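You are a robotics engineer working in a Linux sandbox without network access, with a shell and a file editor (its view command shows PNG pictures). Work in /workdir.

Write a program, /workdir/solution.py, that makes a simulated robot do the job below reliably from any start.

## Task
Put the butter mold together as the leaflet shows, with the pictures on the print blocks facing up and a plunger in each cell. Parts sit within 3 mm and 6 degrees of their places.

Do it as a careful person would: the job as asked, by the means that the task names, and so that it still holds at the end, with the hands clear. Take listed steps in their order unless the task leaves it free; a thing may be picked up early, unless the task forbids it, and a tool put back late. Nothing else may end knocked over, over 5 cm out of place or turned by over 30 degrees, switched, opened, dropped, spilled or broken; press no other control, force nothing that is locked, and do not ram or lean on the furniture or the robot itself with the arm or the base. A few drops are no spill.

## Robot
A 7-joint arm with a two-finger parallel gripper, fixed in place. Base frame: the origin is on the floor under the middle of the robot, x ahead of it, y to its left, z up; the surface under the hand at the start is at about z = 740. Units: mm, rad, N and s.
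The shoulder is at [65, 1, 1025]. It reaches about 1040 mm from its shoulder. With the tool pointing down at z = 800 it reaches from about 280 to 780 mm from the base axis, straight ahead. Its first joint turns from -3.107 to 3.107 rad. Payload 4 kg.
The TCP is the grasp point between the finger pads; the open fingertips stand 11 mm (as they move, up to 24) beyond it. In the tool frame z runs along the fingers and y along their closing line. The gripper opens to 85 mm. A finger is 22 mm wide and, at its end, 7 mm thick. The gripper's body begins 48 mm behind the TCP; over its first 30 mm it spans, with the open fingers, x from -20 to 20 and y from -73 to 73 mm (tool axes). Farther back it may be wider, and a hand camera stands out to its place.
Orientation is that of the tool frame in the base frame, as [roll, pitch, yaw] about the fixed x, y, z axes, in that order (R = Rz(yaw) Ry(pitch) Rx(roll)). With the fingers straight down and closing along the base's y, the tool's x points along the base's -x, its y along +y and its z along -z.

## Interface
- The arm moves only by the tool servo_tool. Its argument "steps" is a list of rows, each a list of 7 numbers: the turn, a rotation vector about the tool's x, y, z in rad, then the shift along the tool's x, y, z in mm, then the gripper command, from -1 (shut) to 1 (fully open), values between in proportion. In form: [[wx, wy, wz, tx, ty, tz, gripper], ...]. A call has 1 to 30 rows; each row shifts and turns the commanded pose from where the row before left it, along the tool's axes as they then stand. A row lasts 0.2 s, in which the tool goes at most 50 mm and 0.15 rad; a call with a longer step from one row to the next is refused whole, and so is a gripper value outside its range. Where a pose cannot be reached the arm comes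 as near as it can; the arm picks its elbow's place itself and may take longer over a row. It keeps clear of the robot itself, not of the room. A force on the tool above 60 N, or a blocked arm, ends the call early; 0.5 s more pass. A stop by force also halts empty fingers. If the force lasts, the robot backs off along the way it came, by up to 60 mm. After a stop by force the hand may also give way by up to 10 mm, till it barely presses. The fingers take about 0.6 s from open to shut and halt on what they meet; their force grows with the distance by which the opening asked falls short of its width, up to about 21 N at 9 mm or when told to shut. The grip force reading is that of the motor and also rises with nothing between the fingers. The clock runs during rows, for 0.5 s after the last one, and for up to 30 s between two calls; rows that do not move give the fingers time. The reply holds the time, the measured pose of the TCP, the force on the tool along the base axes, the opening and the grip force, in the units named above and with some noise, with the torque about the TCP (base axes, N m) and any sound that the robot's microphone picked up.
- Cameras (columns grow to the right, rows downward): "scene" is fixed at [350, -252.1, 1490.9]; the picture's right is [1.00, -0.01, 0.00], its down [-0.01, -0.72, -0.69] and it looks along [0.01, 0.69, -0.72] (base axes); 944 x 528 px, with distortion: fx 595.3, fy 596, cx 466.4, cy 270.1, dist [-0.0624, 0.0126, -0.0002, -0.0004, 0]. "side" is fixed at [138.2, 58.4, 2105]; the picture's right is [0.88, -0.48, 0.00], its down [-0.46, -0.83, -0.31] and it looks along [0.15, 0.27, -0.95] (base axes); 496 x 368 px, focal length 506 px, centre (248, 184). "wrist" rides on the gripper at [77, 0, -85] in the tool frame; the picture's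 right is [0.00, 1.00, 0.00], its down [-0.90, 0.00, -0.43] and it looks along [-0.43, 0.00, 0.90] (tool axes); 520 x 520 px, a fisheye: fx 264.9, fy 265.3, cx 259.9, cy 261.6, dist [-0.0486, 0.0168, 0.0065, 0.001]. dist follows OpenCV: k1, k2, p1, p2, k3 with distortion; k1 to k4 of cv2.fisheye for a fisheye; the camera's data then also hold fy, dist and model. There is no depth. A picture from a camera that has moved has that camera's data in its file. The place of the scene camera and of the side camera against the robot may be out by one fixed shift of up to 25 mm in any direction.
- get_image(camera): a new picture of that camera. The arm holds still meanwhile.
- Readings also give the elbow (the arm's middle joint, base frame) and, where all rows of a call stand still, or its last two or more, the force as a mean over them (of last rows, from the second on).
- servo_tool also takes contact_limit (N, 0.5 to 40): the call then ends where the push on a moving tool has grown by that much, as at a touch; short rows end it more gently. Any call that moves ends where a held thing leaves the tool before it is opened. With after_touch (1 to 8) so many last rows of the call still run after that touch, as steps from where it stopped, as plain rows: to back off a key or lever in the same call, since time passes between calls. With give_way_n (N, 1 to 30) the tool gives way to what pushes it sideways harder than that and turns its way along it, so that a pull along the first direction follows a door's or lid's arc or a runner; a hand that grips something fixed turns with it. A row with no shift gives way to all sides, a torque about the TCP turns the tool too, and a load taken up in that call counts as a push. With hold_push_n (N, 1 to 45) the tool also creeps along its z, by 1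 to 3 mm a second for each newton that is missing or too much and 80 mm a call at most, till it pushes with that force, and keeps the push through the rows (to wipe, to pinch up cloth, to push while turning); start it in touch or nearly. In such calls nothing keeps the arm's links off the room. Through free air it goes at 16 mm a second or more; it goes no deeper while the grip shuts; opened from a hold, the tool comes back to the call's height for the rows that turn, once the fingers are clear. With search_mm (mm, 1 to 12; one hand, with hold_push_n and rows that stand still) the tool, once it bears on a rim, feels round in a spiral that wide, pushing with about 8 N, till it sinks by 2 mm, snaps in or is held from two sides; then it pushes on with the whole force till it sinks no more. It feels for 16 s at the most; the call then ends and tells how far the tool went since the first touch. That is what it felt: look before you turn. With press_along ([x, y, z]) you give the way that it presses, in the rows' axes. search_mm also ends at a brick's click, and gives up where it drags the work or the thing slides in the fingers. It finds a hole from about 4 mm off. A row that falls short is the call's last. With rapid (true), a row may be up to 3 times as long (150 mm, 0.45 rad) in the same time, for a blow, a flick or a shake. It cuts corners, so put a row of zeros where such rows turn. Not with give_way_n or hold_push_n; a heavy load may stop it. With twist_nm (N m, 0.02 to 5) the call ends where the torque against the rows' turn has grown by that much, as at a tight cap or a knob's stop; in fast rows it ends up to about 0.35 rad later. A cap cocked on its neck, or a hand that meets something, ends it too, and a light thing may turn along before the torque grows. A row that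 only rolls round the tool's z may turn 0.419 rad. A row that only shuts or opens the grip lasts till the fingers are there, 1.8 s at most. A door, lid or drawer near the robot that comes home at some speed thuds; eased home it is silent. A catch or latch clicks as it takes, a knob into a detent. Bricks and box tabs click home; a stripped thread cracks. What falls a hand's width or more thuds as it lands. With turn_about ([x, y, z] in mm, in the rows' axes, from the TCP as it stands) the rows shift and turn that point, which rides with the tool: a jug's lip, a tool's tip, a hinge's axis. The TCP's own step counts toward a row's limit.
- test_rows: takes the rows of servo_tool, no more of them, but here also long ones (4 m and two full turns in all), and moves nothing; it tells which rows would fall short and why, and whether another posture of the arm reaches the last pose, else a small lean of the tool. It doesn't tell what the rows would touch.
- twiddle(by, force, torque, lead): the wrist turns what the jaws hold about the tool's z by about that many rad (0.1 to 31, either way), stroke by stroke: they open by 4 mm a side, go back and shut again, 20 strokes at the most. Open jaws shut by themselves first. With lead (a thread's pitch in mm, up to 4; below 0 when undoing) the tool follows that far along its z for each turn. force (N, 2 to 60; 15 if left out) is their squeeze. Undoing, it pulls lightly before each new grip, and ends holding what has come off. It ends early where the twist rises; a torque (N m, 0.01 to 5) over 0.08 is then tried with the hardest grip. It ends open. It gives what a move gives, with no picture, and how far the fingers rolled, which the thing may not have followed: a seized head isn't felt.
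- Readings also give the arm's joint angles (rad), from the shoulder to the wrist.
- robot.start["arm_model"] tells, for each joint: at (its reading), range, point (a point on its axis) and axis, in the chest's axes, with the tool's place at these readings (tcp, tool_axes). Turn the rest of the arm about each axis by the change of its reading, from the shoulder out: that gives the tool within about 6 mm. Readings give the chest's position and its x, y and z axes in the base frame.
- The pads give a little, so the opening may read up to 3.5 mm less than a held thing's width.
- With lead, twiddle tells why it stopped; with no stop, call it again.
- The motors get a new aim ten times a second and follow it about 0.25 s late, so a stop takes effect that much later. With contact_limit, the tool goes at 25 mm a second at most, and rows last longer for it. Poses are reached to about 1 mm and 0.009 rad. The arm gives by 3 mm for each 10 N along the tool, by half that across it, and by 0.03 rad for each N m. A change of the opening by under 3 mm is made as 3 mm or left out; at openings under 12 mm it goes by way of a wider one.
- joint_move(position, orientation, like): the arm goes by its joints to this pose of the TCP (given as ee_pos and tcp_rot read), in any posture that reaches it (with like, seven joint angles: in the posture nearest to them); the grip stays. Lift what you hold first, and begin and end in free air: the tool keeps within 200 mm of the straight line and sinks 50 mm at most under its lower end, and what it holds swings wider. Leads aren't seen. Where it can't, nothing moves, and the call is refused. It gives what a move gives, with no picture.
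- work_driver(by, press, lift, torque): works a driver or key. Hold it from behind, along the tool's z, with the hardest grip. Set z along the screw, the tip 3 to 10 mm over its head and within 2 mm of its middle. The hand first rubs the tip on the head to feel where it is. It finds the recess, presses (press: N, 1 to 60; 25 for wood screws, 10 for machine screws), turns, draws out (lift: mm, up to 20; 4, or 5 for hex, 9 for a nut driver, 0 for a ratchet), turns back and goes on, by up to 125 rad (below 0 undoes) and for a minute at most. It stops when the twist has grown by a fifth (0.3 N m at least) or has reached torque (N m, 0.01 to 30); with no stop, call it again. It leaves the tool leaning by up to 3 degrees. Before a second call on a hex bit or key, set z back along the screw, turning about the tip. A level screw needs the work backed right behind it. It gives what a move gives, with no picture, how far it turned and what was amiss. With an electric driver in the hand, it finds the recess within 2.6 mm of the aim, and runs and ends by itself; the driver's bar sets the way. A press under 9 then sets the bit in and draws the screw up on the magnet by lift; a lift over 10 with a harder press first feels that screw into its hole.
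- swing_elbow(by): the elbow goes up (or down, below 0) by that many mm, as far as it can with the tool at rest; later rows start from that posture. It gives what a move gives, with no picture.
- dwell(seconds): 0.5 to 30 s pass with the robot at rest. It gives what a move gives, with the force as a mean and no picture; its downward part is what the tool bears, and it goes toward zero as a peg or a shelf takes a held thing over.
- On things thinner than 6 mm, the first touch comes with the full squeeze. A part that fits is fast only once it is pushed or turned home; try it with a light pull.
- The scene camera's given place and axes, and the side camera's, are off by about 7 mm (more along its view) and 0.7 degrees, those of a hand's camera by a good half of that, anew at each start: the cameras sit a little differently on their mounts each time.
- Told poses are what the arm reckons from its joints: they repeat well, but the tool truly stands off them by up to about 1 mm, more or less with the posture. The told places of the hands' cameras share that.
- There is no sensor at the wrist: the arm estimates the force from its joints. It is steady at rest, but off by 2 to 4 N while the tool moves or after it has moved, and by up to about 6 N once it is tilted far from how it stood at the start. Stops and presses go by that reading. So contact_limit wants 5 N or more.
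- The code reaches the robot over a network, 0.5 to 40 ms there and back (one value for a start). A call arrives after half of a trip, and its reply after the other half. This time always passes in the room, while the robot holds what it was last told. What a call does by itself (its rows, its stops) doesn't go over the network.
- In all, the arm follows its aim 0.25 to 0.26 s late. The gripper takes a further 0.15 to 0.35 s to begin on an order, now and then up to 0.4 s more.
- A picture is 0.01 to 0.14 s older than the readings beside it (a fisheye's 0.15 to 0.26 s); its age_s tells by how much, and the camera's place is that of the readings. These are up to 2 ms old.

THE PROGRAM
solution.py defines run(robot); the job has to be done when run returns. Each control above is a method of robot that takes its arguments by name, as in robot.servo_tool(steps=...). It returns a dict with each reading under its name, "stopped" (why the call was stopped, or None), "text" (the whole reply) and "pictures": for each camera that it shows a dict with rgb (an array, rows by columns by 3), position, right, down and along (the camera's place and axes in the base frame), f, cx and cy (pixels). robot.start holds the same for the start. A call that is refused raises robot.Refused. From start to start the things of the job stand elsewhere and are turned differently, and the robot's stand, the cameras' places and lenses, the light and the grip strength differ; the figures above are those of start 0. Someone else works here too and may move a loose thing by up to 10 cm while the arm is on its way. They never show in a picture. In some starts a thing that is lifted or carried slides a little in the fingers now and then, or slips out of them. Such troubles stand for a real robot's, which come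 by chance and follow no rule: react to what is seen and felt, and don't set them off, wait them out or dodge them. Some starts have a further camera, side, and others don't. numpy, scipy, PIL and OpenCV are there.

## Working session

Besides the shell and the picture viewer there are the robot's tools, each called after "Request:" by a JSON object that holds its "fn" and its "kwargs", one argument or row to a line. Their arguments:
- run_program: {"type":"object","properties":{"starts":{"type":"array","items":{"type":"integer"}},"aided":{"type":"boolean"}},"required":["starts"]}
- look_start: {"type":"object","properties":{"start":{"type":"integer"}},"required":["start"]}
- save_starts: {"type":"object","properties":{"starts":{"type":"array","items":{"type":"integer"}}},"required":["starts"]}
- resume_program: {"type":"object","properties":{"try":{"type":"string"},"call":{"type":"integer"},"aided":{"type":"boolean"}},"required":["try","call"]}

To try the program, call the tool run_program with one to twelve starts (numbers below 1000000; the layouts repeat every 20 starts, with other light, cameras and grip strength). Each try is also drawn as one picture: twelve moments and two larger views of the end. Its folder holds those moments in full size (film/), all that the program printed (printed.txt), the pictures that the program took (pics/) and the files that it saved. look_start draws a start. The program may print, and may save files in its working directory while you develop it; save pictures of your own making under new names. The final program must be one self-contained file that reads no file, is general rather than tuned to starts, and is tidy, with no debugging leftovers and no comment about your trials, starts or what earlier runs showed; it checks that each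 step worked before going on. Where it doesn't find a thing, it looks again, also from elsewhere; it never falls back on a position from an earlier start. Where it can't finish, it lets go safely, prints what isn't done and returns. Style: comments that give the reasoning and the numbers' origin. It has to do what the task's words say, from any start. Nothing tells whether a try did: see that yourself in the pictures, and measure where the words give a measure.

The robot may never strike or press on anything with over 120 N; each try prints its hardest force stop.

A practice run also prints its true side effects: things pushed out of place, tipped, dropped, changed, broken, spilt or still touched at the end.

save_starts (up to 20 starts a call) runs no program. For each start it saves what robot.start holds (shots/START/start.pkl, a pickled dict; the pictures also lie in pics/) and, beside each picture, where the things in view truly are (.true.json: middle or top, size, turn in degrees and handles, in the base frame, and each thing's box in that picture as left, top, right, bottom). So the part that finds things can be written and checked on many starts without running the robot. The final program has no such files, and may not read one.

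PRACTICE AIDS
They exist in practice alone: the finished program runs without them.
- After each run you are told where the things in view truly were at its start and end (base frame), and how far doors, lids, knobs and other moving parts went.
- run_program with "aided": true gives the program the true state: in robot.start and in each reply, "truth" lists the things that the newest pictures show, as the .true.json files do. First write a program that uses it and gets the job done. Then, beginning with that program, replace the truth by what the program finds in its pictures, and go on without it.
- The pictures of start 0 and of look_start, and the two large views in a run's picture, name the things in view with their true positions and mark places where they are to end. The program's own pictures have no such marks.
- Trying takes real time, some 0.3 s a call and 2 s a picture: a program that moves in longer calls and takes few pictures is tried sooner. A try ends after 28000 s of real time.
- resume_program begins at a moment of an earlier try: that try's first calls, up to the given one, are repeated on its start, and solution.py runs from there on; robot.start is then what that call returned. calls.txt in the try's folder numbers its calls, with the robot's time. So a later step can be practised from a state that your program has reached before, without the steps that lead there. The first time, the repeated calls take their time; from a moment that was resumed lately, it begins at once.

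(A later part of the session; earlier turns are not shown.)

```bash
cd /workdir; cat src/22_search.py src/23_calib.py src/25_parts.py
```

```text
# ---------------------------------------------------------------- searching

# A colour is told by three logarithms, taken against the table's colour so that exposure and
# colour cast drop out: green, red over green, green over blue. These are the ranges of each stuff.
STUFFS = {
    "table": ((-0.6, 0.15), (-0.07, 0.07), (-0.09, 0.09)),
    "marble": ((0.12, 2.0), (-0.06, 0.06), (-0.06, 0.08)),
    "paper": ((-0.08, 0.3), (0.035, 0.10), (0.08, 0.20)),
    "light wood": ((-0.65, 0.4), (0.10, 0.33), (0.30, 0.70)),
    "dark wood": ((-1.80, -0.6), (0.19, 0.41), (0.14, 0.48)),
    "red tray": ((-1.80, -0.5), (0.50, 1.20), (-0.10, 0.30)),
    "green tray": ((-1.60, -0.3), (-0.60, -0.12), (0.10, 0.50)),
}


def likeness(colours, stuff, table_colour):
    """From 1 for colours inside the stuff's ranges to 0 for those well outside."""
    r, g, b = np.moveaxis(np.log(np.maximum(colours, 4) / table_colour), -1, 0)
    like = 1
    for value, (low, high), fade in zip((g, r - g, g - b), STUFFS[stuff], (0.15, 0.05, 0.07)):
        like = like * np.clip(1 + np.minimum(value - low, high - value) / fade, 0, 1)
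    return like


def woodiness(colours, table_colour):
    """Like likeness, for either wood in any light: redder than the greys, and yellower than the red tray."""
    r, g, b = np.moveaxis(np.log(np.maximum(colours, 4) / table_colour), -1, 0)
    return np.clip(1 + np.minimum(r - g - 0.12, g - b - 0.75 * (r - g) + 0.08) / 0.04, 0, 1)


def edge_field(image, faint):
    """Edges as complex numbers: twice their direction, and a size that levels off at 1 above faint."""
    slope = cv2.Sobel(image, cv2.CV_32F, 1, 0) / 8 + 1j * cv2.Sobel(image, cv2.CV_32F, 0, 1) / 8
    field = (np.atleast_3d(slope) ** 2).mean(2)
    return field / (np.abs(field) + faint ** 2)


class Map:
    """The views laid out flat at one height and averaged. Only what lies at that height stays sharp."""

    def __init__(self, views, centre, half, step, stuff, table_colour):
        self.step = step
        count = 4 * int(half / step / 2)
        line = (np.arange(count) - count // 2) * step
        self.points = np.dstack([*np.meshgrid(line, line), np.zeros((count, count))]) + centre
        self.edges, self.like, self.weight = 0, 0, 0
        for view in views:
            coarse = self.points[2::4, 2::4].reshape(-1, 3)
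            # Near and steep sights count most: they are sharper, and less is hidden in them.
            way = view.eye - coarse
            weight = view.shows(coarse) * (300 * way[:, 2] / (way ** 2).sum(1)) ** 3
            weight = cv2.erode(weight.reshape(count // 4, -1).astype(np.float32), np.ones((3, 3)))
            weight = cv2.resize(weight, (count, count))
            colours = view.sample(view.project(self.points))
            self.edges = self.edges + weight * edge_field(colours, 1.5 * step)
            self.like = self.like + weight * likeness(colours, stuff, table_colour)
            self.weight = self.weight + weight
        self.edges, self.like = self.edges / (self.weight + 0.01), self.like / (self.weight + 0.01)

    def matches(self, shape, level, yaws, most):
        """The poses at which the shape's cut at this level best fits the map's edges and colour."""
        count = int((np.hypot(*shape.half) + 10) / self.step)
        line = np.arange(-count, count + 1) * self.step
        grid = np.dstack([*np.meshgrid(line, line), np.full((len(line), len(line)), level - 0.5)]).reshape(-1, 3)
        cut = shape.boxes[(shape.boxes[:, 0, 2] < level - 0.5) & (shape.boxes[:, 1, 2] > level - 0.5)]
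        cut = cut + [[-0.01, -0.01, -99], [0.01, 0.01, 99]]
        best, best_yaw = np.full(self.like.shape, -1.0), np.zeros(self.like.shape)
        for yaw in yaws:
            gap = box_distance(grid @ turn((0, 0, yaw)), cut).reshape(len(line), -1).astype(np.float32)
            inside = cv2.GaussianBlur((gap < 0.1).astype(np.float32), (0, 0), 0.8)
            ring = ((gap > 2) & (gap < 9)).astype(np.float32)
            colour = cv2.filter2D(self.like.astype(np.float32), -1, inside / inside.sum() - 0.6 * ring / ring.sum())
            back = np.exp(-2j * yaw)
            outline = (edge_field(inside, 0.2) * back).real.astype(np.float32)
            edges = cv2.filter2D((self.edges * back).real.astype(np.float32), -1, outline / np.abs(outline).sum())
            score = np.sqrt(np.maximum(colour, 0) * np.maximum(edges, 0))
            best_yaw[score > best] = yaw
            best = np.maximum(best, score)
        rows, columns = np.nonzero((best == cv2.dilate(best, np.ones((9, 9)))) & (best > 0.15))
        order = np.argsort(-best[rows, columns])[:most]
        return [(best[i, j], flat(*(self.points[i, j] - (0, 0, level)), best_yaw[i, j]))
                for i, j in zip(rows[order], columns[order])]


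def depths(eye, rays, things, slack):
    """How far each ray runs till it meets one of the things, each grown by slack."""
    depth, grow = np.full(rays.shape[:2], np.inf), [[-slack], [slack]]
    for thing in things:
        start, ways = apply(inverse(thing.T), [eye]), rays @ thing.T[:3, :3]
        low, high = thing.shape.bounds[0] + grow
        towards = (low + high) / 2 - start[0]
        near = np.linalg.norm(np.cross(ways, towards), axis=2) < np.linalg.norm(high - low) / 2
        depth[near] = np.minimum(depth[near], first_hit(start, ways[near], thing.shape.solid + grow))
    return depth


def edge_share(points, views, sights):
    """For each point, the share of views that show an edge there. sights holds how far each view sees."""
    hits, planes, looks = 0, 0, 1
    for view, sight in zip(views, sights):
        pixels = view.project(points)
        columns, rows = np.clip(np.rint(pixels).astype(int), 0, np.array(view.rgb.shape[1::-1]) - 1).T
        seen = view.inside(pixels) & (np.linalg.norm(points - view.eye, axis=1) < sight[rows // 2, columns // 2] + 4)
        field = ndimage.gaussian_filter(edge_field(view.smooth, 2), 0.8)[rows, columns]
        size, angle = seen * np.abs(field), np.angle(field) / 2
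        # An edge in a picture stands for a plane through the eye; those of a true edge share one line.
        slopes = np.stack([view.project(points + step) - pixels for step in np.eye(3)], 1)
        normal = (slopes * np.stack([np.cos(angle), np.sin(angle)], 1)[:, None]).sum(2)
        normal /= np.linalg.norm(normal, axis=1, keepdims=True)
        hits, looks = hits + size, looks + seen
        planes = planes + size[:, None, None] * normal[:, None] * normal[:, :, None]
    return np.maximum(hits - 12 * np.linalg.eigvalsh(planes)[:, 0], 0) / looks


class Hull:
    """The space round a place where the views show wood that no known thing accounts for.

    A part fits where none of it reaches into empty space, and its edges run along the hull's surface
    and along lines that many views show. In a heap only those lines tell the parts apart.
    """

    STEP = 3.0

    def __init__(self, views, corner, size, wooden, plain, top, table_colour):
        """corner lies on the table, and top is the convex outline of the table's top."""
        self.corner = corner
        counts = (np.array(size) / self.STEP).astype(int)
        points = corner + self.STEP * np.indices(counts).reshape(3, -1).T
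        (votes, hints, against), sights = np.zeros((3, len(points))), []
        for view in views:
            left = np.nonzero(against < 1.5)[0]
            pixels = view.project(points[left])
            inside = view.inside(pixels)
            left, (columns, rows) = left[inside], np.rint(pixels[inside]).astype(int).T
            rays = view.rays()
            hand = Thing(Shape("hand", hand_boxes(view.width)[:-2], spacing=99), view.tool)
            wood, other = depths(view.eye, rays, wooden + [hand], 2.5), depths(view.eye, rays, plain, -0.5)
            # The floor beyond the table has the colour of wood too.
            ground = view.eye[:2] + rays[..., :2] * (view.eye[2] - corner[2]) / np.maximum(-rays[..., 2:], 0.01)
            telling = (other < wood) & ((ground @ top.equations[:, :2].T + top.equations[:, 2]).max(2) < 0)
            like = woodiness(view.smooth, table_colour)[rows, columns]
            sights.append(np.minimum(wood, other))
            seen = np.linalg.norm(points[left] - view.eye, axis=1) < sights[-1][rows // 2, columns // 2]
            against[left] += seen * (1 - like)
            votes[left] += seen * like * telling[rows // 2, columns // 2]
            hints[left] += seen * like * (wood < other)[rows // 2, columns // 2]
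        empty = against > 0.7 + 0.1 * votes
        for thing in wooden + plain:
            local = apply(inverse(thing.T), points[~empty])
            solid = box_distance(local, thing.shape.bounds) < 0
            solid[solid] = box_distance(local[solid], thing.shape.solid) < -0.5
            empty[~empty] = solid
        # Wood in front of known wood is only a hint, but most of a part that fell onto the mold is seen so.
        sure, self.full = (ndimage.binary_opening((~empty & (votes + share * hints > 1.5)).reshape(counts), np.ones((2, 2, 2)))
                           for share in (0, 0.5))
        outside, beside, within = (ndimage.distance_transform_edt(mask, self.STEP)
                                   for mask in (empty.reshape(counts), ~self.full, np.pad(self.full, 1)))
        near, lines = beside < 1.5 * self.STEP, np.zeros(counts)
        lines[near] = edge_share(points[near.ravel()], views, sights)
        off_line = ndimage.distance_transform_edt(lines < np.quantile(np.r_[lines[self.full], 1], 0.9), self.STEP)
        # Distances count from the faces between the cells, not from their middles.
        outside, off_surface = (np.maximum(d - self.STEP / 2, 0) for d in (outside, beside + within[1:-1, 1:-1, 1:-1]))
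        self.misfit = ndimage.gaussian_filter(
            0.5 * outside + 0.07 * np.minimum(off_surface, 9) + 0.3 * np.minimum(off_line, 12) - 3 * lines, 0.5)
        # The separate lumps, those that most views agree on first.
        self.lumps = []
        for mask, most in ((sure, 4), (self.full, 1)):
            labels, _ = ndimage.label(mask)
            weights = np.bincount(labels.ravel(), (votes + 0.1 * hints) ** 3)[1:]
            self.lumps += [corner + self.STEP * np.argwhere(labels == 1 + i) for i in np.argsort(-weights)[:most]]

    def misfits(self, points, turns, middles):
        cells = (points @ np.swapaxes(turns, -1, -2) + middles[..., None, :] - self.corner) / self.STEP
        values = ndimage.map_coordinates(self.misfit, np.moveaxis(cells, -1, 0), order=1, mode="nearest")
        return (values + np.maximum(-cells[..., 2], 0) * self.STEP).mean(-1)

    def matches(self, shape, lump, most):
        """The poses at which the shape fits the lump best, found by a random search whose steps shrink."""
        share = len(lump) * self.STEP ** 3 / np.ptp(shape.solid, axis=1).prod(1).sum()
        if share < 0.02:
            return []
        chance = np.random.default_rng(0)
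        middle = shape.skin.mean(0)
        points, probes = chance.permutation(shape.skin - middle)[:70], chance.choice(lump, 8)
        turns, middles = Rotation.random(6000, random_state=chance).as_matrix(), chance.choice(lump, 6000)
        # A lump much smaller than the part can only be a tip of it: it lies off the middle, and has to be covered.
        tip = share < 0.6
        if tip:
            middles -= (turns @ chance.choice(points, 6000)[..., None])[..., 0]

        def misfits_of(turns, middles):
            local = (probes - middles[..., None, :]) @ turns + middle
            gaps = box_distance(local.reshape(-1, 3), shape.solid).reshape(local.shape[:-1])
            return self.misfits(points, turns, middles) + 0.15 * tip * np.maximum(gaps, 0).mean(-1)

        # A turn is measured by how far it moves the points, so a long part turns more freely about its length.
        levers = np.sqrt(points.var(0).sum() - points.var(0))
        misfits = misfits_of(turns, middles)
        for size, count in zip(np.geomspace(6, 0.5, 20), np.geomspace(300, 60, 20).astype(int)):
            best = np.argsort(misfits)[:count]
            steps = chance.normal(0, size, (count, 16, 6))
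            steps[:, 0] = 0
            swings = Rotation.from_rotvec(steps[..., 3:].reshape(-1, 3) / levers).as_matrix().reshape(count, 16, 3, 3)
            turns, middles = turns[best, None] @ swings, middles[best, None] + steps[..., :3]
            misfits = misfits_of(turns, middles)
            turns, middles, misfits = (a[np.arange(count), misfits.argmin(1)] for a in (turns, middles, misfits))
        found = []
        print('     lump', shape.name, len(lump), lump.mean(0), round(share, 2), misfits.min()) if VERBOSE else 0  #DBG
        for i in np.argsort(misfits):
            T = frame(middles[i] - turns[i] @ middle, turns[i])
            if len(found) < most and misfits[i] < 3.1 and all(
                    cKDTree(apply(other, shape.skin)).query(apply(T, shape.skin))[0].max() > 6 for other in found):
                found.append(T)
        return found


# ---------------------------------------------------------------- the wrist camera's mount

# The mount as the task gives it; the true one is off by some 4 mm and 0.007 rad at each start.
MOUNT = frame((76.7, 0, -84.5), turn((-0.349, -0.3485, 1.5425)))
MOUNT_DOUBT = np.array([4, 4, 4, 0.007, 0.007, 0.007])


def calibrate(shape, T, views):
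    """The camera's mount and the pose of a level thing, from views of it with the hand at various turns."""
    corners = np.array(list(itertools.product(*shape.boxes[0].T)))

    def poses(x):
        for view in views:
            view.camera = view.tool @ stepped(MOUNT, x[4:])
        return stepped(T, (*x[:3], 0, 0, x[3]))

    def misses(x, seen):
        points = apply(poses(x), corners)
        return np.concatenate([trust * (view.project(points) - pixels).ravel() for view, pixels, trust in seen]
                              + [x[4:] / MOUNT_DOUBT])

    # Each view is first fitted by itself, so that no edge is taken for its neighbour.
    x = np.zeros(10)
    for shift in (14, 8, 4):
        seen = []
        for view in views:
            own = snap(shape, poses(x), [view], (), (shift, shift, 0, 0, 0, shift / 350))
            own, agreed = fit(shape, own, [view], (), (6, 6, 8, 0.015, 0.015, 0.02), spreads=(4, 3, 2, 1.5, 1))
            seen.append((view, view.project(apply(own, corners)), agreed ** 6))
        x = least_squares(misses, x, loss="soft_l1", x_scale=np.r_[4, 4, 4, 0.01, MOUNT_DOUBT], args=(seen,)).x
    for spread in (2.5, 1.5, 1.0, 0.8):
        H = np.diag(np.r_[np.full(4, 1e-6), MOUNT_DOUBT ** -2.0])
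        g, pose = -H @ x, poses(x)
        for view in views:
            edges = Edges(shape, pose, view, (), int(2.5 * spread) + 1)
            if len(edges.points):
                offset, weight = edges.weights(spread)
                J = np.column_stack([edges.slopes(pose)[:, [0, 1, 2, 5]]]
                                    + [edges.moves(pose, step) / 1e-3 for step in np.eye(6) * 1e-3])
                H += J.T @ (J * weight[:, None])
                g += J.T @ (offset * weight)
        x = x + np.linalg.solve(H, g)
    return stepped(MOUNT, x[4:]), poses(x)


# ---------------------------------------------------------------- the parts
# Sizes were measured by laying the edges onto close pictures from several sides.

BOTH = (-1, 1)
PITCH = 54.0
GROOVES = PITCH * np.arange(-2, 3)
CELLS = PITCH * (np.arange(4) - 1.5)

BASE = Shape("base", [box(-158, 158, -58, 58, 0, 14), box(-146.6, 146.6, -21.4, 21.4, 14, 19.1)]
             + [box(-158, 158, s * 34.6, s * 58, 14, 24) for s in BOTH]
             + [box(s * 146.6, s * 158, -34.6, 34.6, 14, 24) for s in BOTH]
             + [box(s * 103.1, s * 146.6, -21.4, 21.4, 19.1, 24) for s in BOTH]
             + [box(x - 4.8, x + 4.8, -21.4, 21.4, 19.1, 24) for x in GROOVES[1:-1]], spacing=4)
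BOARD = Shape("board", [box(-123.3, 123.3, -6.05, 1.1, 0, 62.2)]
              + [box(x - 21.7, x + 21.7, 1.1, 6.05, 0, 62.2) for x in CELLS]
              + [box(s * 113.2, s * 123.3, 1.1, 6.05, 0, 62.2) for s in BOTH]
              + [box(s * 123.3, s * 138.2, -6.05, 6.05, 0, 56.1) for s in BOTH]
              + [box(s * 138.2, s * 145.9, -6.05, 6.05, 0, 62.2) for s in BOTH], spacing=3, rounding=0.85)
DIVIDER = Shape("divider", [box(-5.05, 5.05, -26.4, 26.4, 0, 66.3)], spacing=2, rounding=2.3)
BLOCK = Shape("block", [box(-21.1, 21.1, -21.1, 21.1, 0, 20)], rounding=1.0, border=18.35)
CLAMP = Shape("clamp", [box(-7, 7, -43.5, 43.5, 22.5, 34.2)] + [box(-7, 7, s * 34.5, s * 43.5, 0, 22.5) for s in BOTH],
              peg=(6.85, 34.2, 53.3), spacing=2, rounding=1.0)
PLUNGER = Shape("plunger", [box(-20.8, 20.8, -20.8, 20.8, 0, 13.7)], peg=(7.93, 13.7, 71), rounding=0.6)

# The leaflet is a stiff sheet that leans back by 0.52 rad; its lower edge is what the search looks for.
SHEET = Shape("leaflet", [box(-212, 212, 0, 1, 0, 308)], spacing=8)
SHEET_FOOT = Shape("leaflet", [box(-212, 212, 0, 30, 0, 1)], spacing=50)
SHEET_ROOM = Shape("leaflet", [box(-217, 217, -6, 150, -4, 318)], spacing=4)
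SHEET_LEAN = 0.52
TABLE = Shape("table", [box(-2000, 2000, -2000, 2000, -50, 0)], spacing=1000)
TRAY_FLOOR = 4.0


def tray_shape(length, width):
    x, y = length / 2 + 1, width / 2 + 1
    return Shape("tray", [box(-x, x, -y, y, 0, TRAY_FLOOR)] + [box(-x, x, s * y, s * (y - 8), 0, 12) for s in BOTH]
                 + [box(s * x, s * (x - 8), -y, y, 0, 12) for s in BOTH], spacing=4)


# The strips on the green tray between which boards and dividers stand.
BOARD_HOLDER = Shape("holder", [box(a * 88, a * 112, b * 7, b * 11.3, 0, 12) for a in BOTH for b in BOTH], spacing=4)
DIVIDER_HOLDER = Shape("holder", [box(s * 6, s * 10.3, -20, 20, 0, 12) for s in BOTH], spacing=4)

LEANS = (0, 0.15, 0.3, 0.45, 0.6, -0.15, -0.3)
QUARTERS = np.pi / 2 * np.arange(4)
ALL_ROUND = np.pi / 8 * np.arange(16)


class Grip:
    """One way to hold a part, in the part's frame.

    tool is the hand's pose; pads is a frame amid the held faces, with y along the closing line
    and z along the peg if that is what is held; cost is 0 for a firm hold and 1 for none.
    """

    def __init__(self, shape, tool, pads, width, on_peg, cost=0.0):
        self.shape, self.tool, self.pads, self.width, self.on_peg, self.cost = shape, tool, pads, width, on_peg, cost

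    @property
    def grips(self):
        """A single grip serves as an Approach with no choice."""
        return [self]

    def drawn_back(self, T):
        """The hand's pose straight behind its hold of the part at T, with the fingertips 28 mm clear of it."""
        tool, points, tip = T @ self.tool, apply(T, self.shape.skin), fingertip(self.width)
        behind = tip - apply(inverse(tool), points)[:, 2].min()
        above = points[:, 2].max() - apply(tool, [(x, 0, tip) for x in (-11, 11)])[:, 2].min()
        return tool @ frame((0, 0, -28 - min(behind, above / max(-tool[2, 2], 0.1))))

    def keeps(self, width):
        """Whether this opening shows a hold. It reads up to 3.5 mm low, and a block held by its corners may turn square."""
        return 0.65 * self.width < width < self.width + 2.5

    def fits(self):
        """Whether the hand gets there and shuts without touching the rest of the part."""
        part = Thing(self.shape, np.eye(4))
        return all(Thing(hand_shape(int(self.width + room)), self.tool @ frame((0, 0, -back))).gap(part) > 0.8
                   for room, back in ((3, 0), (12, 0), (12, 15)))


class Approach:
    """One attitude of the hand at a handle, for parts that lie fallen or far off."""

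    PAD = np.array([(x, 0, z) for x in np.arange(-10, 11, 2) for z in np.arange(-29, 0, 2)])

    def __init__(self, shape, handle, heading, lean):
        self.shape, (self.face, self.half, self.width, self.on_peg) = shape, handle
        self.hand = hand_pose((0, 0, 0), heading, lean)
        self.tool = self.face @ self.hand @ frame((0, 0, -fingertip(self.width)))

    def grips(self):
        """Its holds, the firmest first. Each point of PAD stands for 4 mm2; 40 mm2 carry these light parts."""
        grips = []
        for aside, depth in itertools.product(np.arange(-25, 26, 5), np.arange(-33, 22, 1.5)):
            points = apply(self.hand, self.PAD + (aside, 0, depth))
            points = points[(np.abs(points[:, ::2]) < self.half).all(1)]
            if len(points) >= 10:
                cost = 0.7 * max(1 - len(points) / 70, 0) ** 2 + 0.005 * np.linalg.norm(points.mean(0))
                grips.append(Grip(self.shape, self.tool @ frame((aside, 0, depth)), self.face @ frame(points.mean(0)),
                                  self.width, self.on_peg, cost))
        return sorted(grips, key=lambda grip: grip.cost)


def sides(corners):
    """The handles on a box: for each pair of sides that the fingers span, its frame, half sizes and width."""
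    low, high = np.array(corners, float)
    axes = (np.eye(3), turn((0, 0, np.pi / 2)), turn((np.pi / 2, 0, 0)))
    sizes = [np.abs(R.T @ (high - low)) for R in axes]
    return [(frame((low + high) / 2, R), size[::2] / 2, size[1], False) for R, size in zip(axes, sizes) if size[1] < 70]


def ridges(radius, foot, top, heading=0.0):
    """The handles on a peg or on two opposite upright edges. The pads touch along a line, which counts as 8 mm wide."""
    return [(flat(0, 0, (foot + top) / 2, heading + quarter), np.array([4, (top - foot) / 2]), 2 * radius, True)
            for quarter in QUARTERS[:2]]


class Kind:
    """How a kind of part is found, held and put in.

    stuff, level: the colour and height of the face that is searched for; period: the turn after
    which the part looks the same; width: what the fingers close on; tips: the fingertips' height
    over the part's underside; headings: the turns of the hand against the part that give a hold;
    seats: the part's places on the base; entry: how far above its seat it can first touch the mold;
    snag: the least height at which it can catch; handles: where else it can be held in need;
    rests: the ways it can lie on the table, as turns from upright, listed by how many handlings from upright they are.
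    """

    def __init__(self, shape, stuff, level, period, width, tips, headings, seats, entry, snag, handles, rests):
        self.shape, self.name, self.stuff, self.level, self.period = shape, shape.name, stuff, level, period
        self.seats, self.entry, self.snag = seats, entry, snag
        self.rests = [[turn(np.pi / 2 * np.array(quarters)) for quarters in stage] for stage in [[(0, 0, 0)]] + rests]
        self.approaches = [Approach(shape, *choice)
                           for choice in itertools.product(handles, QUARTERS[::2], np.pi / 12 * np.arange(24))]
        self.turns = [flat(0, 0, 0, yaw) for yaw in np.arange(0, 6.28, period)]
        self.grips = []
        depth = (shape.height - tips) / 2
        for heading, lean in itertools.product(headings, LEANS):
            # The pads meet the part halfway up the held stretch. A lean dips one corner of the 22 mm wide fingers.
            pads = flat(0, 0, tips + depth * np.cos(lean) + 11 * abs(np.sin(lean)), heading)
            tool = hand_pose(pads[:3, 3], heading, lean) @ frame((0, 0, depth - fingertip(width)))
            self.grips.append(Grip(shape, tool, pads, width, bool(shape.peg)))
            self.grips[-1].fits = True


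# Until the boards are in, a knock can slide a block across the mold as far as the base's rim.
BLOCK_PLAY = 13.5

# The leaflet's steps 2 to 6, in its order. The fingertips end 3 mm over the base (blocks), over the
# dividers (plungers) and just over the clamp's bar.
BLOCKS = Kind(BLOCK, "light wood", level=20, period=np.pi / 2, width=42, tips=7.5, headings=QUARTERS,
              seats=[flat(x, 0, 19.1) for x in CELLS], entry=5, snag=4,
              handles=sides(BLOCK.boxes[0]) + ridges(29.8, 0, 20, np.pi / 4),
              rests=[[(1, 0, 0), (-1, 0, 0), (0, 1, 0), (0, -1, 0)], [(2, 0, 0)]])
# No finger gets under a board that lies flat, so it is stood on its end first.
BOARDS = Kind(BOARD, "light wood", level=62, period=2 * np.pi, width=12, tips=34, headings=QUARTERS[::2],
              seats=[flat(0, -28, 14), flat(0, 28, 14, np.pi)], entry=25, snag=4.5,
              handles=sides(box(-45, 45, -6.05, 6.05, 0, 62.2)),
              rests=[[(0, 1, 0), (0, -1, 0)], [(1, 0, 0), (-1, 0, 0), (2, 0, 0)]])
DIVIDERS = Kind(DIVIDER, "dark wood", level=66, period=np.pi, width=10, tips=42, headings=QUARTERS[1::2],
                seats=[flat(x, 0, 24) for x in GROOVES], entry=52, snag=15, handles=sides(DIVIDER.boxes[0]),
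                rests=[[(1, 0, 0), (-1, 0, 0), (0, 1, 0), (0, -1, 0)]])
DIVIDERS.rests[0].append(turn((np.pi, 0, 0)))
CLAMPS = Kind(CLAMP, "dark wood", level=34, period=np.pi, width=14, tips=35.5, headings=ALL_ROUND,
              seats=[flat(s * 130.75, 0, 47.6) for s in BOTH], entry=28, snag=4,
              handles=ridges(*CLAMP.peg) + [handle for b in CLAMP.boxes for handle in sides(b)],
              rests=[[(0, 1, 0), (0, -1, 0)]])
# A plunger lies on an edge of its foot and the end of its peg, 1.14 quarter turns from upright.
PLUNGERS = Kind(PLUNGER, "light wood", level=13.5, period=np.pi / 2, width=16, tips=53.5, headings=ALL_ROUND,
                seats=[flat(x, 0, 39.1) for x in CELLS], entry=51, snag=15,
                handles=ridges(*PLUNGER.peg) + ridges(*PLUNGER.peg, np.pi / 4) + sides(PLUNGER.boxes[0]),
                rests=[[(1.14, 0, 0), (-1.14, 0, 0), (0, 1.14, 0), (0, -1.14, 0)]])
STEPS = (BLOCKS, BOARDS, DIVIDERS, CLAMPS, PLUNGERS)


class Part(Thing):
    """A loose part, or with seat (an index into its kind's seats) one that is in the mold."""

    def __init__(self, kind, T):
        # A divider is the same either way up.
        super().__init__(kind.shape, DIVIDER.flipped(T, 0) if kind is DIVIDERS and T[2, 2] < 0 else T)
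        self.kind, self.seat, self.checked = kind, None, False

    @property
    def middle(self):
        return apply(self.T, self.shape.bounds[0].mean(0))

    @property
    def level(self):
        return tilt_of(self.T) < 1e-6
```

```bash
cd /workdir; cat src/30_arm.py src/40_bench.py
```

```text
# ---------------------------------------------------------------- the arm

# Poses that the arm only passes may take it this much nearer to its limits.
PASSING = 0.08


class Arm:
    """Moves the tool to poses in the base frame and keeps the newest readings."""

    def __init__(self, robot):
        self.robot = robot
        self.read(robot.start)
        self.aim = self.pose
        self.grip = 1.0
        model = robot.start["arm_model"]
        points = np.array(model["point"]) + robot.start["chest position"]
        self.shoulder = np.array([points[0, 0], points[0, 1], points[1, 2]])
        self.upper = np.linalg.norm(points[3] - points[1])
        self.fore = np.linalg.norm(points[5] - points[3])
        self.hand = np.linalg.norm(np.array(model["tcp"]) - model["point"][5])

    def read(self, reply):
        self.reply = reply
        self.pose = frame(reply["ee_pos"], Rotation.from_euler("xyz", reply["tcp_rot"]).as_matrix())
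        self.width = reply["gripper_width"]

    def bearing(self, p):
        return np.arctan2(p[1] - self.shoulder[1], p[0] - self.shoulder[0])

    def joints(self, T):
        """The joint angles for T with the elbow straight up, or None beyond the reach."""
        wrist = T[:3, 3] - self.hand * T[:3, 2]
        way = wrist - self.shoulder
        far = np.linalg.norm(way)
        bend = (far ** 2 - self.upper ** 2 - self.fore ** 2) / (2 * self.upper * self.fore)
        if abs(bend) > 1:
            return None
        q1, q4 = self.bearing(wrist), np.arccos(bend)
        q2 = np.arccos(way[2] / far) - np.arctan2(self.fore * np.sin(q4), self.upper + self.fore * bend)
        M = (turn((0, 0, q1)) @ turn((0, q2 + q4, 0))).T @ T[:3, :3]
        q5, q6 = np.arctan2(M[1, 2], M[0, 2]), np.arccos(np.clip(M[2, 2], -1, 1))
        q7 = wrap(np.pi - np.arctan2(M[2, 1], -M[2, 0]))
        return np.array([q1, q2, 0, q4, -q5, q6, q7])

    def excess(self, T):
        """By how many rad T takes the arm too near the stretched elbow, the straight wrist or a joint's stop.

        The forearm rolls far only under a well bent wrist, where it needn't roll fast. The wrist also
        keeps 240 mm from the first joint's axis, near which the shoulder can flip over.
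        """
        q = self.joints(T)
        if q is None:
            return 1.0
        off_axis = np.linalg.norm((T[:3, 3] - self.hand * T[:3, 2] - self.shoulder)[:2])
        return max(0.45 - q[3], q[3] - 2.4, 0.2 - q[5], q[5] - 1.95, abs(q[6]) - 2.85,
                   abs(q[4]) - np.clip(0.5 + 2.5 * q[5], 1.3, 2.6), 1 - off_axis / 240)

    def reaches(self, T, passing=False):
        return self.excess(T) < PASSING * passing

    def wrist(self, T):
        """The hand's heading against the arm's bearing."""
        return wrap(np.arctan2(T[0, 1], -T[1, 1]) - self.bearing(T[:3, 3]))

    def path(self, start, goal, speed=1.0):
        """Poses a row apart along a straight line, eased at both ends.

        The wrist turns the way round that does not cross its stop, which lies where the
        camera points at the robot.
        """
        swing = self.wrist(goal) - self.wrist(start) + wrap(self.bearing(goal[:3, 3]) - self.bearing(start[:3, 3]))
        lean = rotvec_of((turn((0, 0, swing)) @ start[:3, :3]).T @ goal[:3, :3])
        shift = goal[:3, 3] - start[:3, 3]
        # The easing peaks at 1.5 times the mean step; a row takes 50 mm and 0.15 rad at most.
        rows = max(np.linalg.norm(shift) / 32, (abs(swing) + np.linalg.norm(lean)) / 0.095)
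        s = np.linspace(0, 1, int(rows / speed) + 2)[1:]
        return [frame(start[:3, 3] + u * shift, turn((0, 0, u * swing)) @ start[:3, :3] @ turn(u * lean))
                for u in s * s * (3 - 2 * s)]

    def follow(self, poses, **options):
        """Runs through the poses, one a row. Returns why it stopped early, or None."""
        for done in range(0, len(poses), 30):
            rows, start = [], self.aim
            for T in poses[done:done + 30]:
                step = inverse(self.aim) @ T
                rows.append([float(v) for v in (*rotvec_of(step[:3, :3]), *step[:3, 3], self.grip)])
                self.aim = T
            self.read(self.robot.servo_tool(steps=rows, **options))
            stop = self.reply["stopped"]
            if stop and "row's line" in stop:
                line = (self.aim - start)[:3, 3]
                share = (self.pose - start)[:3, 3] @ line / max(line @ line, 1e-9)
                self.aim = stepped(start, share * parts_of(inverse(start) @ self.aim))
                return stop
            if stop or np.linalg.norm((self.pose - self.aim)[:3, 3]) > 5:
                self.aim = self.pose
                return stop or "fell short"
        return None

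    def move(self, *goals, speed=1.0):
        """Goes through the goals and rests for two rows, so that a picture shows the end pose."""
        poses = [self.aim]
        for goal in goals:
            poses += self.path(poses[-1], goal, speed)
        stop = self.follow(poses[1:] + poses[-1:] * 2)
        # The motors land within 0.6 mm and 0.0055 rad of their aim; any more means that the aim has drifted.
        shift, swing = (self.pose - self.aim)[:3, 3], rotvec_of(self.pose[:3, :3] @ self.aim[:3, :3].T)
        self.aim = frame(self.aim[:3, 3] + shift - np.clip(shift, -0.6, 0.6),
                         turn(swing - np.clip(swing, -0.0055, 0.0055)) @ self.aim[:3, :3])
        return stop

    def press(self, goal, limit):
        """Goes slowly straight to goal, or until the push has grown by limit. Returns why it stopped, or None."""
        rows = int(np.linalg.norm(goal[:3, 3] - self.aim[:3, 3]) / 3) + 1
        step = parts_of(inverse(self.aim) @ goal)
        poses = [stepped(self.aim, step * u) for u in np.linspace(0, 1, rows + 1)[1:]]
        return self.follow(poses + poses[-1:], contact_limit=limit)

    def rub(self, offsets, push):
        """Pushes down with a steady force while going through these sideways offsets (30 at most)."""
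        down = [float(v) for v in -self.aim[2, :3]]
        self.follow([shifted(self.aim, offset) for offset in offsets], hold_push_n=push, press_along=down)
        # The aim has crept along, and lies 0.3 mm deeper than the tool for each newton.
        self.aim = shifted(self.aim, (self.pose[2, 3] - 0.3 * push - self.aim[2, 3]) * UP)

    def set_opening(self, width):
        grip = float(np.clip(width / 42.5 - 1, -1, 1))
        if grip != self.grip:
            self.grip = grip
            self.follow([self.aim])

    def raise_elbow(self):
        """The elbow drifts aside as the hand turns. Returns whether the arm is back in the posture that plans count on."""
        if abs(self.reply["joint angles"][2]) > 0.4:
            self.read(self.robot.swing_elbow(by=300))
        planned = self.joints(self.pose)
        return planned is None or np.abs(planned - self.reply["joint angles"]).max() < 1.5

    def unfold(self, T):
        """Goes to T by the joints, into the posture with the elbow up; along a straight line if that is refused."""
        try:
            self.read(self.robot.joint_move(
                position=[float(v) for v in T[:3, 3]],
                orientation=[float(v) for v in Rotation.from_matrix(T[:3, :3]).as_euler("xyz")],
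                like=[float(v) for v in self.joints(T)]))
            self.aim = self.pose if self.reply["stopped"] else T
        except self.robot.Refused:
            self.move(T)


# ---------------------------------------------------------------- what stands on the table

class Bench:
    """What is known of the things on the table, and how they are found in views."""

    def __init__(self, table):
        self.table, self.colour = table, None
        self.base = self.leaflet = self.not_bare = None
        self.trays, self.holders, self.parts, self.failures = [], [], [], []

    def screens(self, but=()):
        """The things that can hide others from the camera."""
        return [thing for thing in [self.leaflet, self.base] + self.parts if thing and thing not in but]

    def obstacles(self, but=()):
        things = [Thing(TABLE, frame((0, 0, self.table))), self.base] + self.trays + self.holders + self.parts
        if self.leaflet:
            things.append(Thing(SHEET_ROOM, self.leaflet.T))
        return [thing for thing in things if thing and thing not in but]

    def loose(self, kind):
        return [part for part in self.parts if part.kind is kind and part.seat is None]

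    def seated(self, kind):
        return {part.seat: part for part in self.parts if part.kind is kind and part.seat is not None}

    def free_seats(self, kind):
        return [index for index in range(len(kind.seats)) if index not in self.seated(kind)]

    def lay_out(self, views, centre, height, half, step, stuff):
        return Map(views, np.array([centre[0], centre[1], self.table + height]), half, step, stuff, self.colour)

    def learn_colour(self, views, centre):
        """The table's colour is the middle one of the greys in the work area."""
        line = np.linspace(-200, 200, 21)
        points = np.array([(centre[0] + x, centre[1] + y, self.table) for x in line for y in line])
        colours = np.concatenate([view.sample(view.project(points)[None])[0][view.shows(points)] for view in views])
        spread = np.ptp(np.log(colours + 4), axis=1)
        self.colour = np.median(colours[spread <= max(0.25, np.quantile(spread, 0.4))], axis=0)

    def spot_base(self, views, centre):
        """The base's rough pose, or None. Its slots score over 0.6 and nothing else scores 0.5."""
        found = self.lay_out(views, centre, 24, 450, 3, "marble").matches(BASE, 24, np.arange(0, np.pi, 0.05), 1)
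        return found[0][1] if found and found[0][0] > 0.5 else None

    def find_leaflet(self, views, centre, bearing):
        yaws = bearing - np.pi / 2 + np.arange(-1, 1, 0.035)
        fits = [fit(SHEET, T @ frame((0, 0, 3), turn((-SHEET_LEAN, 0, 0))), views, [self.base],
                    (8, 5, 1, 0.01, 0.003, 0.03), spreads=(6, 4, 3, 2, 1.5, 1))
                for _, T in self.lay_out(views, centre, 0, 500, 3, "paper").matches(SHEET_FOOT, 1, yaws, 3)]
        T, agreed = max(fits, key=lambda f: f[1], default=(None, 0))
        if agreed > 0.6:
            self.leaflet = Thing(SHEET, T)
        return agreed > 0.6

    def find_trays(self, views, centre):
        """Each tray is the rectangle round the largest patch of its colour."""
        self.trays = []
        for stuff in ("green tray", "red tray"):
            laid = self.lay_out(views, centre, 8, 750, 4, stuff)
            mask = cv2.morphologyEx((laid.like > 0.4).astype(np.uint8), cv2.MORPH_OPEN, np.ones((2, 2)))
            count, labels, sizes, _ = cv2.connectedComponentsWithStats(cv2.dilate(mask, np.ones((9, 9))))
            if count > 1:
                patch = (labels == 1 + sizes[1:, cv2.CC_STAT_AREA].argmax()) & (mask > 0)
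                middle, size, degrees = cv2.minAreaRect(laid.points[patch][:, :2].astype(np.float32))
                if min(size) > 100:
                    self.trays.append(Thing(tray_shape(*size), flat(*middle, self.table, np.radians(degrees))))
        return len(self.trays) == 2

    def find_bare_table(self, views, centre):
        """Keeps the points that aren't sure to be bare table: those of another colour, or beyond trays and leaflet."""
        laid = self.lay_out(views, centre, 0, 600, 5, "table")
        corners = np.vstack([apply(thing.T, thing.shape.points) for thing in self.trays + [self.leaflet]])
        within = np.zeros(laid.like.shape, np.uint8)
        cv2.fillConvexPoly(within, cv2.convexHull(((corners - laid.points[0, 0])[:, :2] / laid.step).astype(np.int32)), 1)
        self.not_bare = cKDTree(laid.points[(laid.like < 0.7) | (within == 0)][:, :2])

    def floors_under(self, footprints):
        """For each row of points, the height of the tray or bare table under them all with 15 mm to spare, or 0."""
        floors = self.table * (self.not_bare.query(footprints)[0].min(1) > 15)
        for tray in self.trays:
            local = (footprints - tray.T[:2, 3]) @ tray.T[:2, :2]
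            floors[(np.abs(local) < tray.shape.half - 23).all((1, 2))] = self.table + TRAY_FLOOR
        return floors

    def failures_near(self, tool):
        """How often a grip with the hand in about this pose has failed."""
        steps = [parts_of(inverse(T) @ tool) for T in self.failures]
        return sum(np.linalg.norm(step[:3]) < 20 and np.linalg.norm(step[3:]) < 0.35 for step in steps)

    def note_holders(self):
        self.holders = [Thing(BOARD_HOLDER if part.kind is BOARDS else DIVIDER_HOLDER, part.T)
                        for part in self.loose(BOARDS) + self.loose(DIVIDERS) if part.T[2, 3] > self.table + 2]

    def missing(self, kind):
        return len(kind.seats) - sum(part.kind is kind for part in self.parts)

    def find_parts(self, views, centre, half):
        """Adds the missing parts that these views show."""
        # A plunger's foot passes for a block, but no block for a plunger: so plungers go first.
        for kind in (BOARDS, PLUNGERS, BLOCKS, DIVIDERS, CLAMPS):
            if not self.missing(kind):
                continue
            laid = self.lay_out(views, centre, kind.level + TRAY_FLOOR - 1, half, 2, kind.stuff)
            yaws = np.arange(0, min(kind.period, np.pi), min(0.11, 5 / kind.shape.half.max()))
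            for score, T in laid.matches(kind.shape, kind.level, yaws, 14):
                if self.missing(kind) and score > 0.3:
                    self.try_part(kind, T, views)

    def try_part(self, kind, T, views):
        """Keeps a match as a part if it is not in another thing's place and all its edges are there."""
        shape, others = kind.shape, self.screens()
        if self.gap_of(shape, shifted(T, 9 * UP)) < -3:
            return
        fits = []
        for flip in np.arange(0, kind.period, np.pi):
            rough = snap(shape, stepped(T, (0, 0, 0, 0, 0, flip)), views, others, level_ranges(shape, 3))
            fits.append(fit(shape, rough, views, others, (3, 3, 3, 0.03, 0.03, 0.05)))
        T, _ = max(fits, key=lambda f: f[1])
        print("   try", kind.name, T[:3, 3], round(evidence(shape, T, views, others), 2)) if VERBOSE else 0  #DBG
        if (evidence(shape, T, views, others) > 0.6 and self.has_room(shape, T)
                and -2.5 < T[2, 3] - self.table < TRAY_FLOOR + 3.5):
            self.add(kind, T, views)

    def settle(self, shape, T, views, others):
        """The pose exactly level on the tray or table, if the views bear that out as well as T; or else T."""
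        on_tray = any((np.abs(apply(inverse(tray.T), T[:3, 3])[:2]) < tray.shape.half).all() for tray in self.trays)
        floor = self.table + TRAY_FLOOR * on_tray
        if abs(T[2, 3] - floor) < 6 and tilt_of(T) < 0.1:
            # Far parts are seen from one side only, so their height is unsure along the sight line.
            sight = T[:3, 3] - np.mean([view.eye for view in views], axis=0)
            level = flat(*(T[:3, 3] + sight * (floor - T[2, 3]) / sight[2]), yaw_of(T))
            level, agreed = fit(shape, level, views, others, (3, 3, 1e-9, 1e-9, 1e-9, 0.05))
            if agreed > agreement(shape, T, views, others) - 0.04:
                return level
        return T

    def seat_of(self, kind, T):
        """The seat that a part at T sits in, or None.

        The walls round a seat hold a part that is down in it to about a millimetre, and one that rests on
        them stands 5 mm higher. So the height decides, and the limits sideways only allow for the measuring.
        """
        middle, limits = kind.shape.bounds[0].mean(0), (4, 4 + BLOCK_PLAY * (kind is BLOCKS), 4)
        for (index, seat), turned in itertools.product(enumerate(kind.seats), kind.turns):
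            miss = inverse(self.base.T @ seat @ turned) @ T
            sunk = (apply(miss, kind.shape.skin) - kind.shape.skin)[:, 2]
            aside = apply(turned, apply(miss, middle) - middle)
            if np.abs(sunk).max() < 2.8 and (np.abs(aside) < limits).all() and np.linalg.norm(parts_of(miss)[3:]) < 0.1:
                return index
        return None

    def doubt_seats(self):
        for part in self.parts:
            part.checked = False

    def unchecked(self):
        """The first kind of which a part was put in since the mold was last looked over, or None."""
        return next((kind for kind in STEPS if not all(part.checked for part in self.seated(kind).values())), None)

    def check_seats(self, views):
        """Drops the parts that are not seen in their seats after all, and returns them.

        A seated part shows over 60 % of its edges and an empty seat mostly under 50 %. Too little is seen
        of a block between two dividers to tell, but it can't leave its cell.
        """
        lost = []
        for part in [part for part in self.parts if part.seat is not None]:
            others = self.screens(but=[part])
            across = BLOCK_PLAY if part.kind is BLOCKS and self.free_seats(BOARDS) else 1.5
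            ranges = (1.5, across, 0, 0, 0, 0.05 * (part.kind is PLUNGERS))
            T = snap(part.shape, part.T, views, others, ranges, frame(R=(inverse(part.T) @ self.base.T)[:3, :3]))
            T, _ = fit(part.shape, T, views, others, (1, 1, 1, 0.02, 0.02, 0.03))
            hits, total = support(part.shape, T, views, others)
            print("   check", part.kind.name, part.seat, parts_of(inverse(part.T) @ T) * MR, hits, total, self.seat_of(part.kind, T))  #DBG
            part.checked = True
            if total > 150 and (hits < 0.52 * total or self.seat_of(part.kind, T) is None):
                lost.append(part)
        self.parts = [part for part in self.parts if part not in lost]
        return lost

    def forget_moved(self, views, centre):
        """Drops the loose parts round a place that are no longer seen where they were."""
        for part in [part for part in self.parts if part.seat is None]:
            if np.linalg.norm((part.T[:3, 3] - centre)[:2]) < 200 + part.shape.half.max():
                others = self.screens(but=[part])
                T, _ = fit(part.shape, part.T, views, others, (2, 2, 1, 0.02, 0.02, 0.03))
                hits, total = support(part.shape, T, views, others)
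                if hits > 0.7 * total + 30:
                    part.T = self.settle(part.shape, T, views, others)
                elif hits < 0.62 * total - 50:
                    print("   forget", part.kind.name, part.T[:3, 3], hits, total)  #DBG
                    self.parts.remove(part)

    def hull(self, views, centre):
        laid = self.lay_out(views, centre, 0, 450, 5, "table")
        labels, _ = ndimage.label(laid.like > 0.7)
        top = np.vstack([laid.points[labels == 1 + np.bincount(labels.ravel(), minlength=2)[1:].argmax()]]
                        + [apply(tray.T, tray.shape.points) for tray in self.trays])
        # The tallest thing to be found is a plunger that stands on the dividers, 160 mm.
        return Hull(views, np.r_[centre[:2] - 220, self.table + 1], (440, 440, 165),
                    self.parts + self.holders + [self.leaflet], [self.obstacles()[0], self.base] + self.trays,
                    ConvexHull(top[:, :2]), self.colour)

    def find_fallen(self, views, centre):
        """Adds the missing parts that these views show, however they lie."""
        while any(self.missing(kind) for kind in STEPS):
            hull, others = self.hull(views, centre), self.screens()
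            found = []
            for kind in filter(self.missing, STEPS):
                for T in self.guesses(kind, hull, views):
                    T, _ = fit(kind.shape, T, views, others, (4, 4, 4, 0.15, 0.15, 0.15), spreads=(5, 4, 3, 2.5, 2, 1.5, 1))
                    print("      cand", kind.name, T[:3, 3], T[2, :3], support(kind.shape, T, views, others), round(evidence(kind.shape, T, views, others), 2), round(self.gap_of(kind.shape, T), 1)) if VERBOSE else 0  #DBG
                    if self.has_room(kind.shape, T):
                        found.append((evidence(kind.shape, T, views, others), kind, T))
            sure, kind, T = max(found, key=lambda f: f[0], default=(0, None, None))
            if sure < 0.6:
                return
            self.add(kind, T, views)
            print("   fallen", kind.name, self.parts[-1].T[:3, 3], self.parts[-1].T[2, :3], round(sure, 2), self.parts[-1].level, self.parts[-1].seat)  #DBG

    def guesses(self, kind, hull, views):
        """Rough poses for a missing part: where it fits the hull, and in its free seats, where wood all round hides it from the hull."""
        for lump in hull.lumps:
            for T in hull.matches(kind.shape, lump, 2 if kind is BOARDS else 6):
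                # The hull is too coarse to show a board's grooves and notches.
                yield from [T] + [BOARD.flipped(T, axis) for axis in range(3) if kind is BOARDS]
        for index, height in itertools.product(self.free_seats(kind), range(0, kind.entry + 4, 8)):
            yield shifted(self.seat_pose(kind, index), height * UP)

    def gap_of(self, shape, T):
        return min(Thing(shape, T).gap(other) for other in self.obstacles())

    def has_room(self, shape, T):
        """Whether a part can be at T, given that the things round it are known to a few millimetres only."""
        return self.gap_of(shape, T) > -9 and all(Thing(shape, T).share_in(part) < 0.35 for part in self.parts)

    def add(self, kind, T, views):
        """Takes note of a part that was seen at T."""
        shape, others = kind.shape, self.screens()
        if kind is BLOCKS:
            # The picture darkens a third of its side's middle, the grain next to none of the other's.
            shares = [ink(shape, pose, views, others) for pose in (T, shape.flipped(T, 0))]
            print("   ink", shares) if VERBOSE else 0  #DBG
            top, bottom = (0.12 if share is None else share for share in shares)
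            T = T if top >= bottom else shape.flipped(T, 0)
        part = Part(kind, T)
        part.T = self.settle(shape, part.T, views, others)
        part.seat = self.seat_of(kind, part.T)
        part.checked = part.seat is not None
        self.parts.append(part)

    def lift_needed(self, part):
        """How far the part has to rise to be clear of all else, or None if something lies on it."""
        others = self.obstacles(but=[part])
        for height in range(10, 120, 10):
            gap = min(Thing(part.shape, shifted(part.T, height * UP)).gap(other) for other in others)
            if gap < -4:
                return None
            if gap > 5 and height >= 20:
                return height
        return None

    def move_mold(self, T):
        """Takes the base to be at T, and the parts in it along with it."""
        for part in self.parts:
            if part.seat is not None:
                part.T = T @ inverse(self.base.T) @ part.T
        self.base.T = T

    def align(self, views, load=()):
        """Measures base and boards in these views, so that the arm's small errors there drop out.

        Returns whether the mold is where it was.
        """
        counts = np.zeros(2)
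        for thing, doubt in [(self.base, 0.7)] + [(board, 0.4) for board in self.seated(BOARDS).values()]:
            others = self.screens(but=[thing]) + list(load)
            T, agreed = fit(thing.shape, thing.T, views, others, (doubt, doubt, 0.01, 1e-4, 1e-4, doubt / 200))
            counts += support(thing.shape, T, views, others)
            print("   " + thing.shape.name, parts_of(inverse(thing.T) @ T) * MR, round(agreed, 2), counts)  #DBG
            if agreed > 0.5 and thing is self.base:
                self.move_mold(T)
            elif agreed > 0.5:
                thing.T = T
        return counts[0] >= 0.5 * counts[1]

    def find_mold(self, views):
        """Follows the mold if it has been moved."""
        was = self.base.T
        if not self.align(views):
            laid = self.lay_out(views, was[:3, 3], 24, 300, 3, "marble")
            for _, T in laid.matches(BASE, 24, yaw_of(was) + np.arange(-0.8, 0.8, 0.03), 4):
                self.move_mold(T)
                self.move_mold(snap(BASE, T, views, self.screens(but=[self.base]), level_ranges(BASE, 5)))
                if self.align(views):
                    return
            self.move_mold(was)

    def seat_pose(self, kind, index):
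        """Where the part belongs. Each has under a millimetre of play, so it goes by the parts that guide it."""
        seat, boards = kind.seats[index], self.seated(BOARDS)
        if kind in (BLOCKS, BOARDS) or len(boards) < 2:
            return self.base.T @ seat
        back = inverse(self.base.T)
        right, left = (apply(back @ boards[i].T, (s * seat[0, 3], 0, 0)) for i, s in enumerate((1, -1)))
        across = left - right
        return self.base.T @ flat(*((left + right) / 2)[:2], seat[2, 3], np.arctan2(-across[0], across[1]))
```

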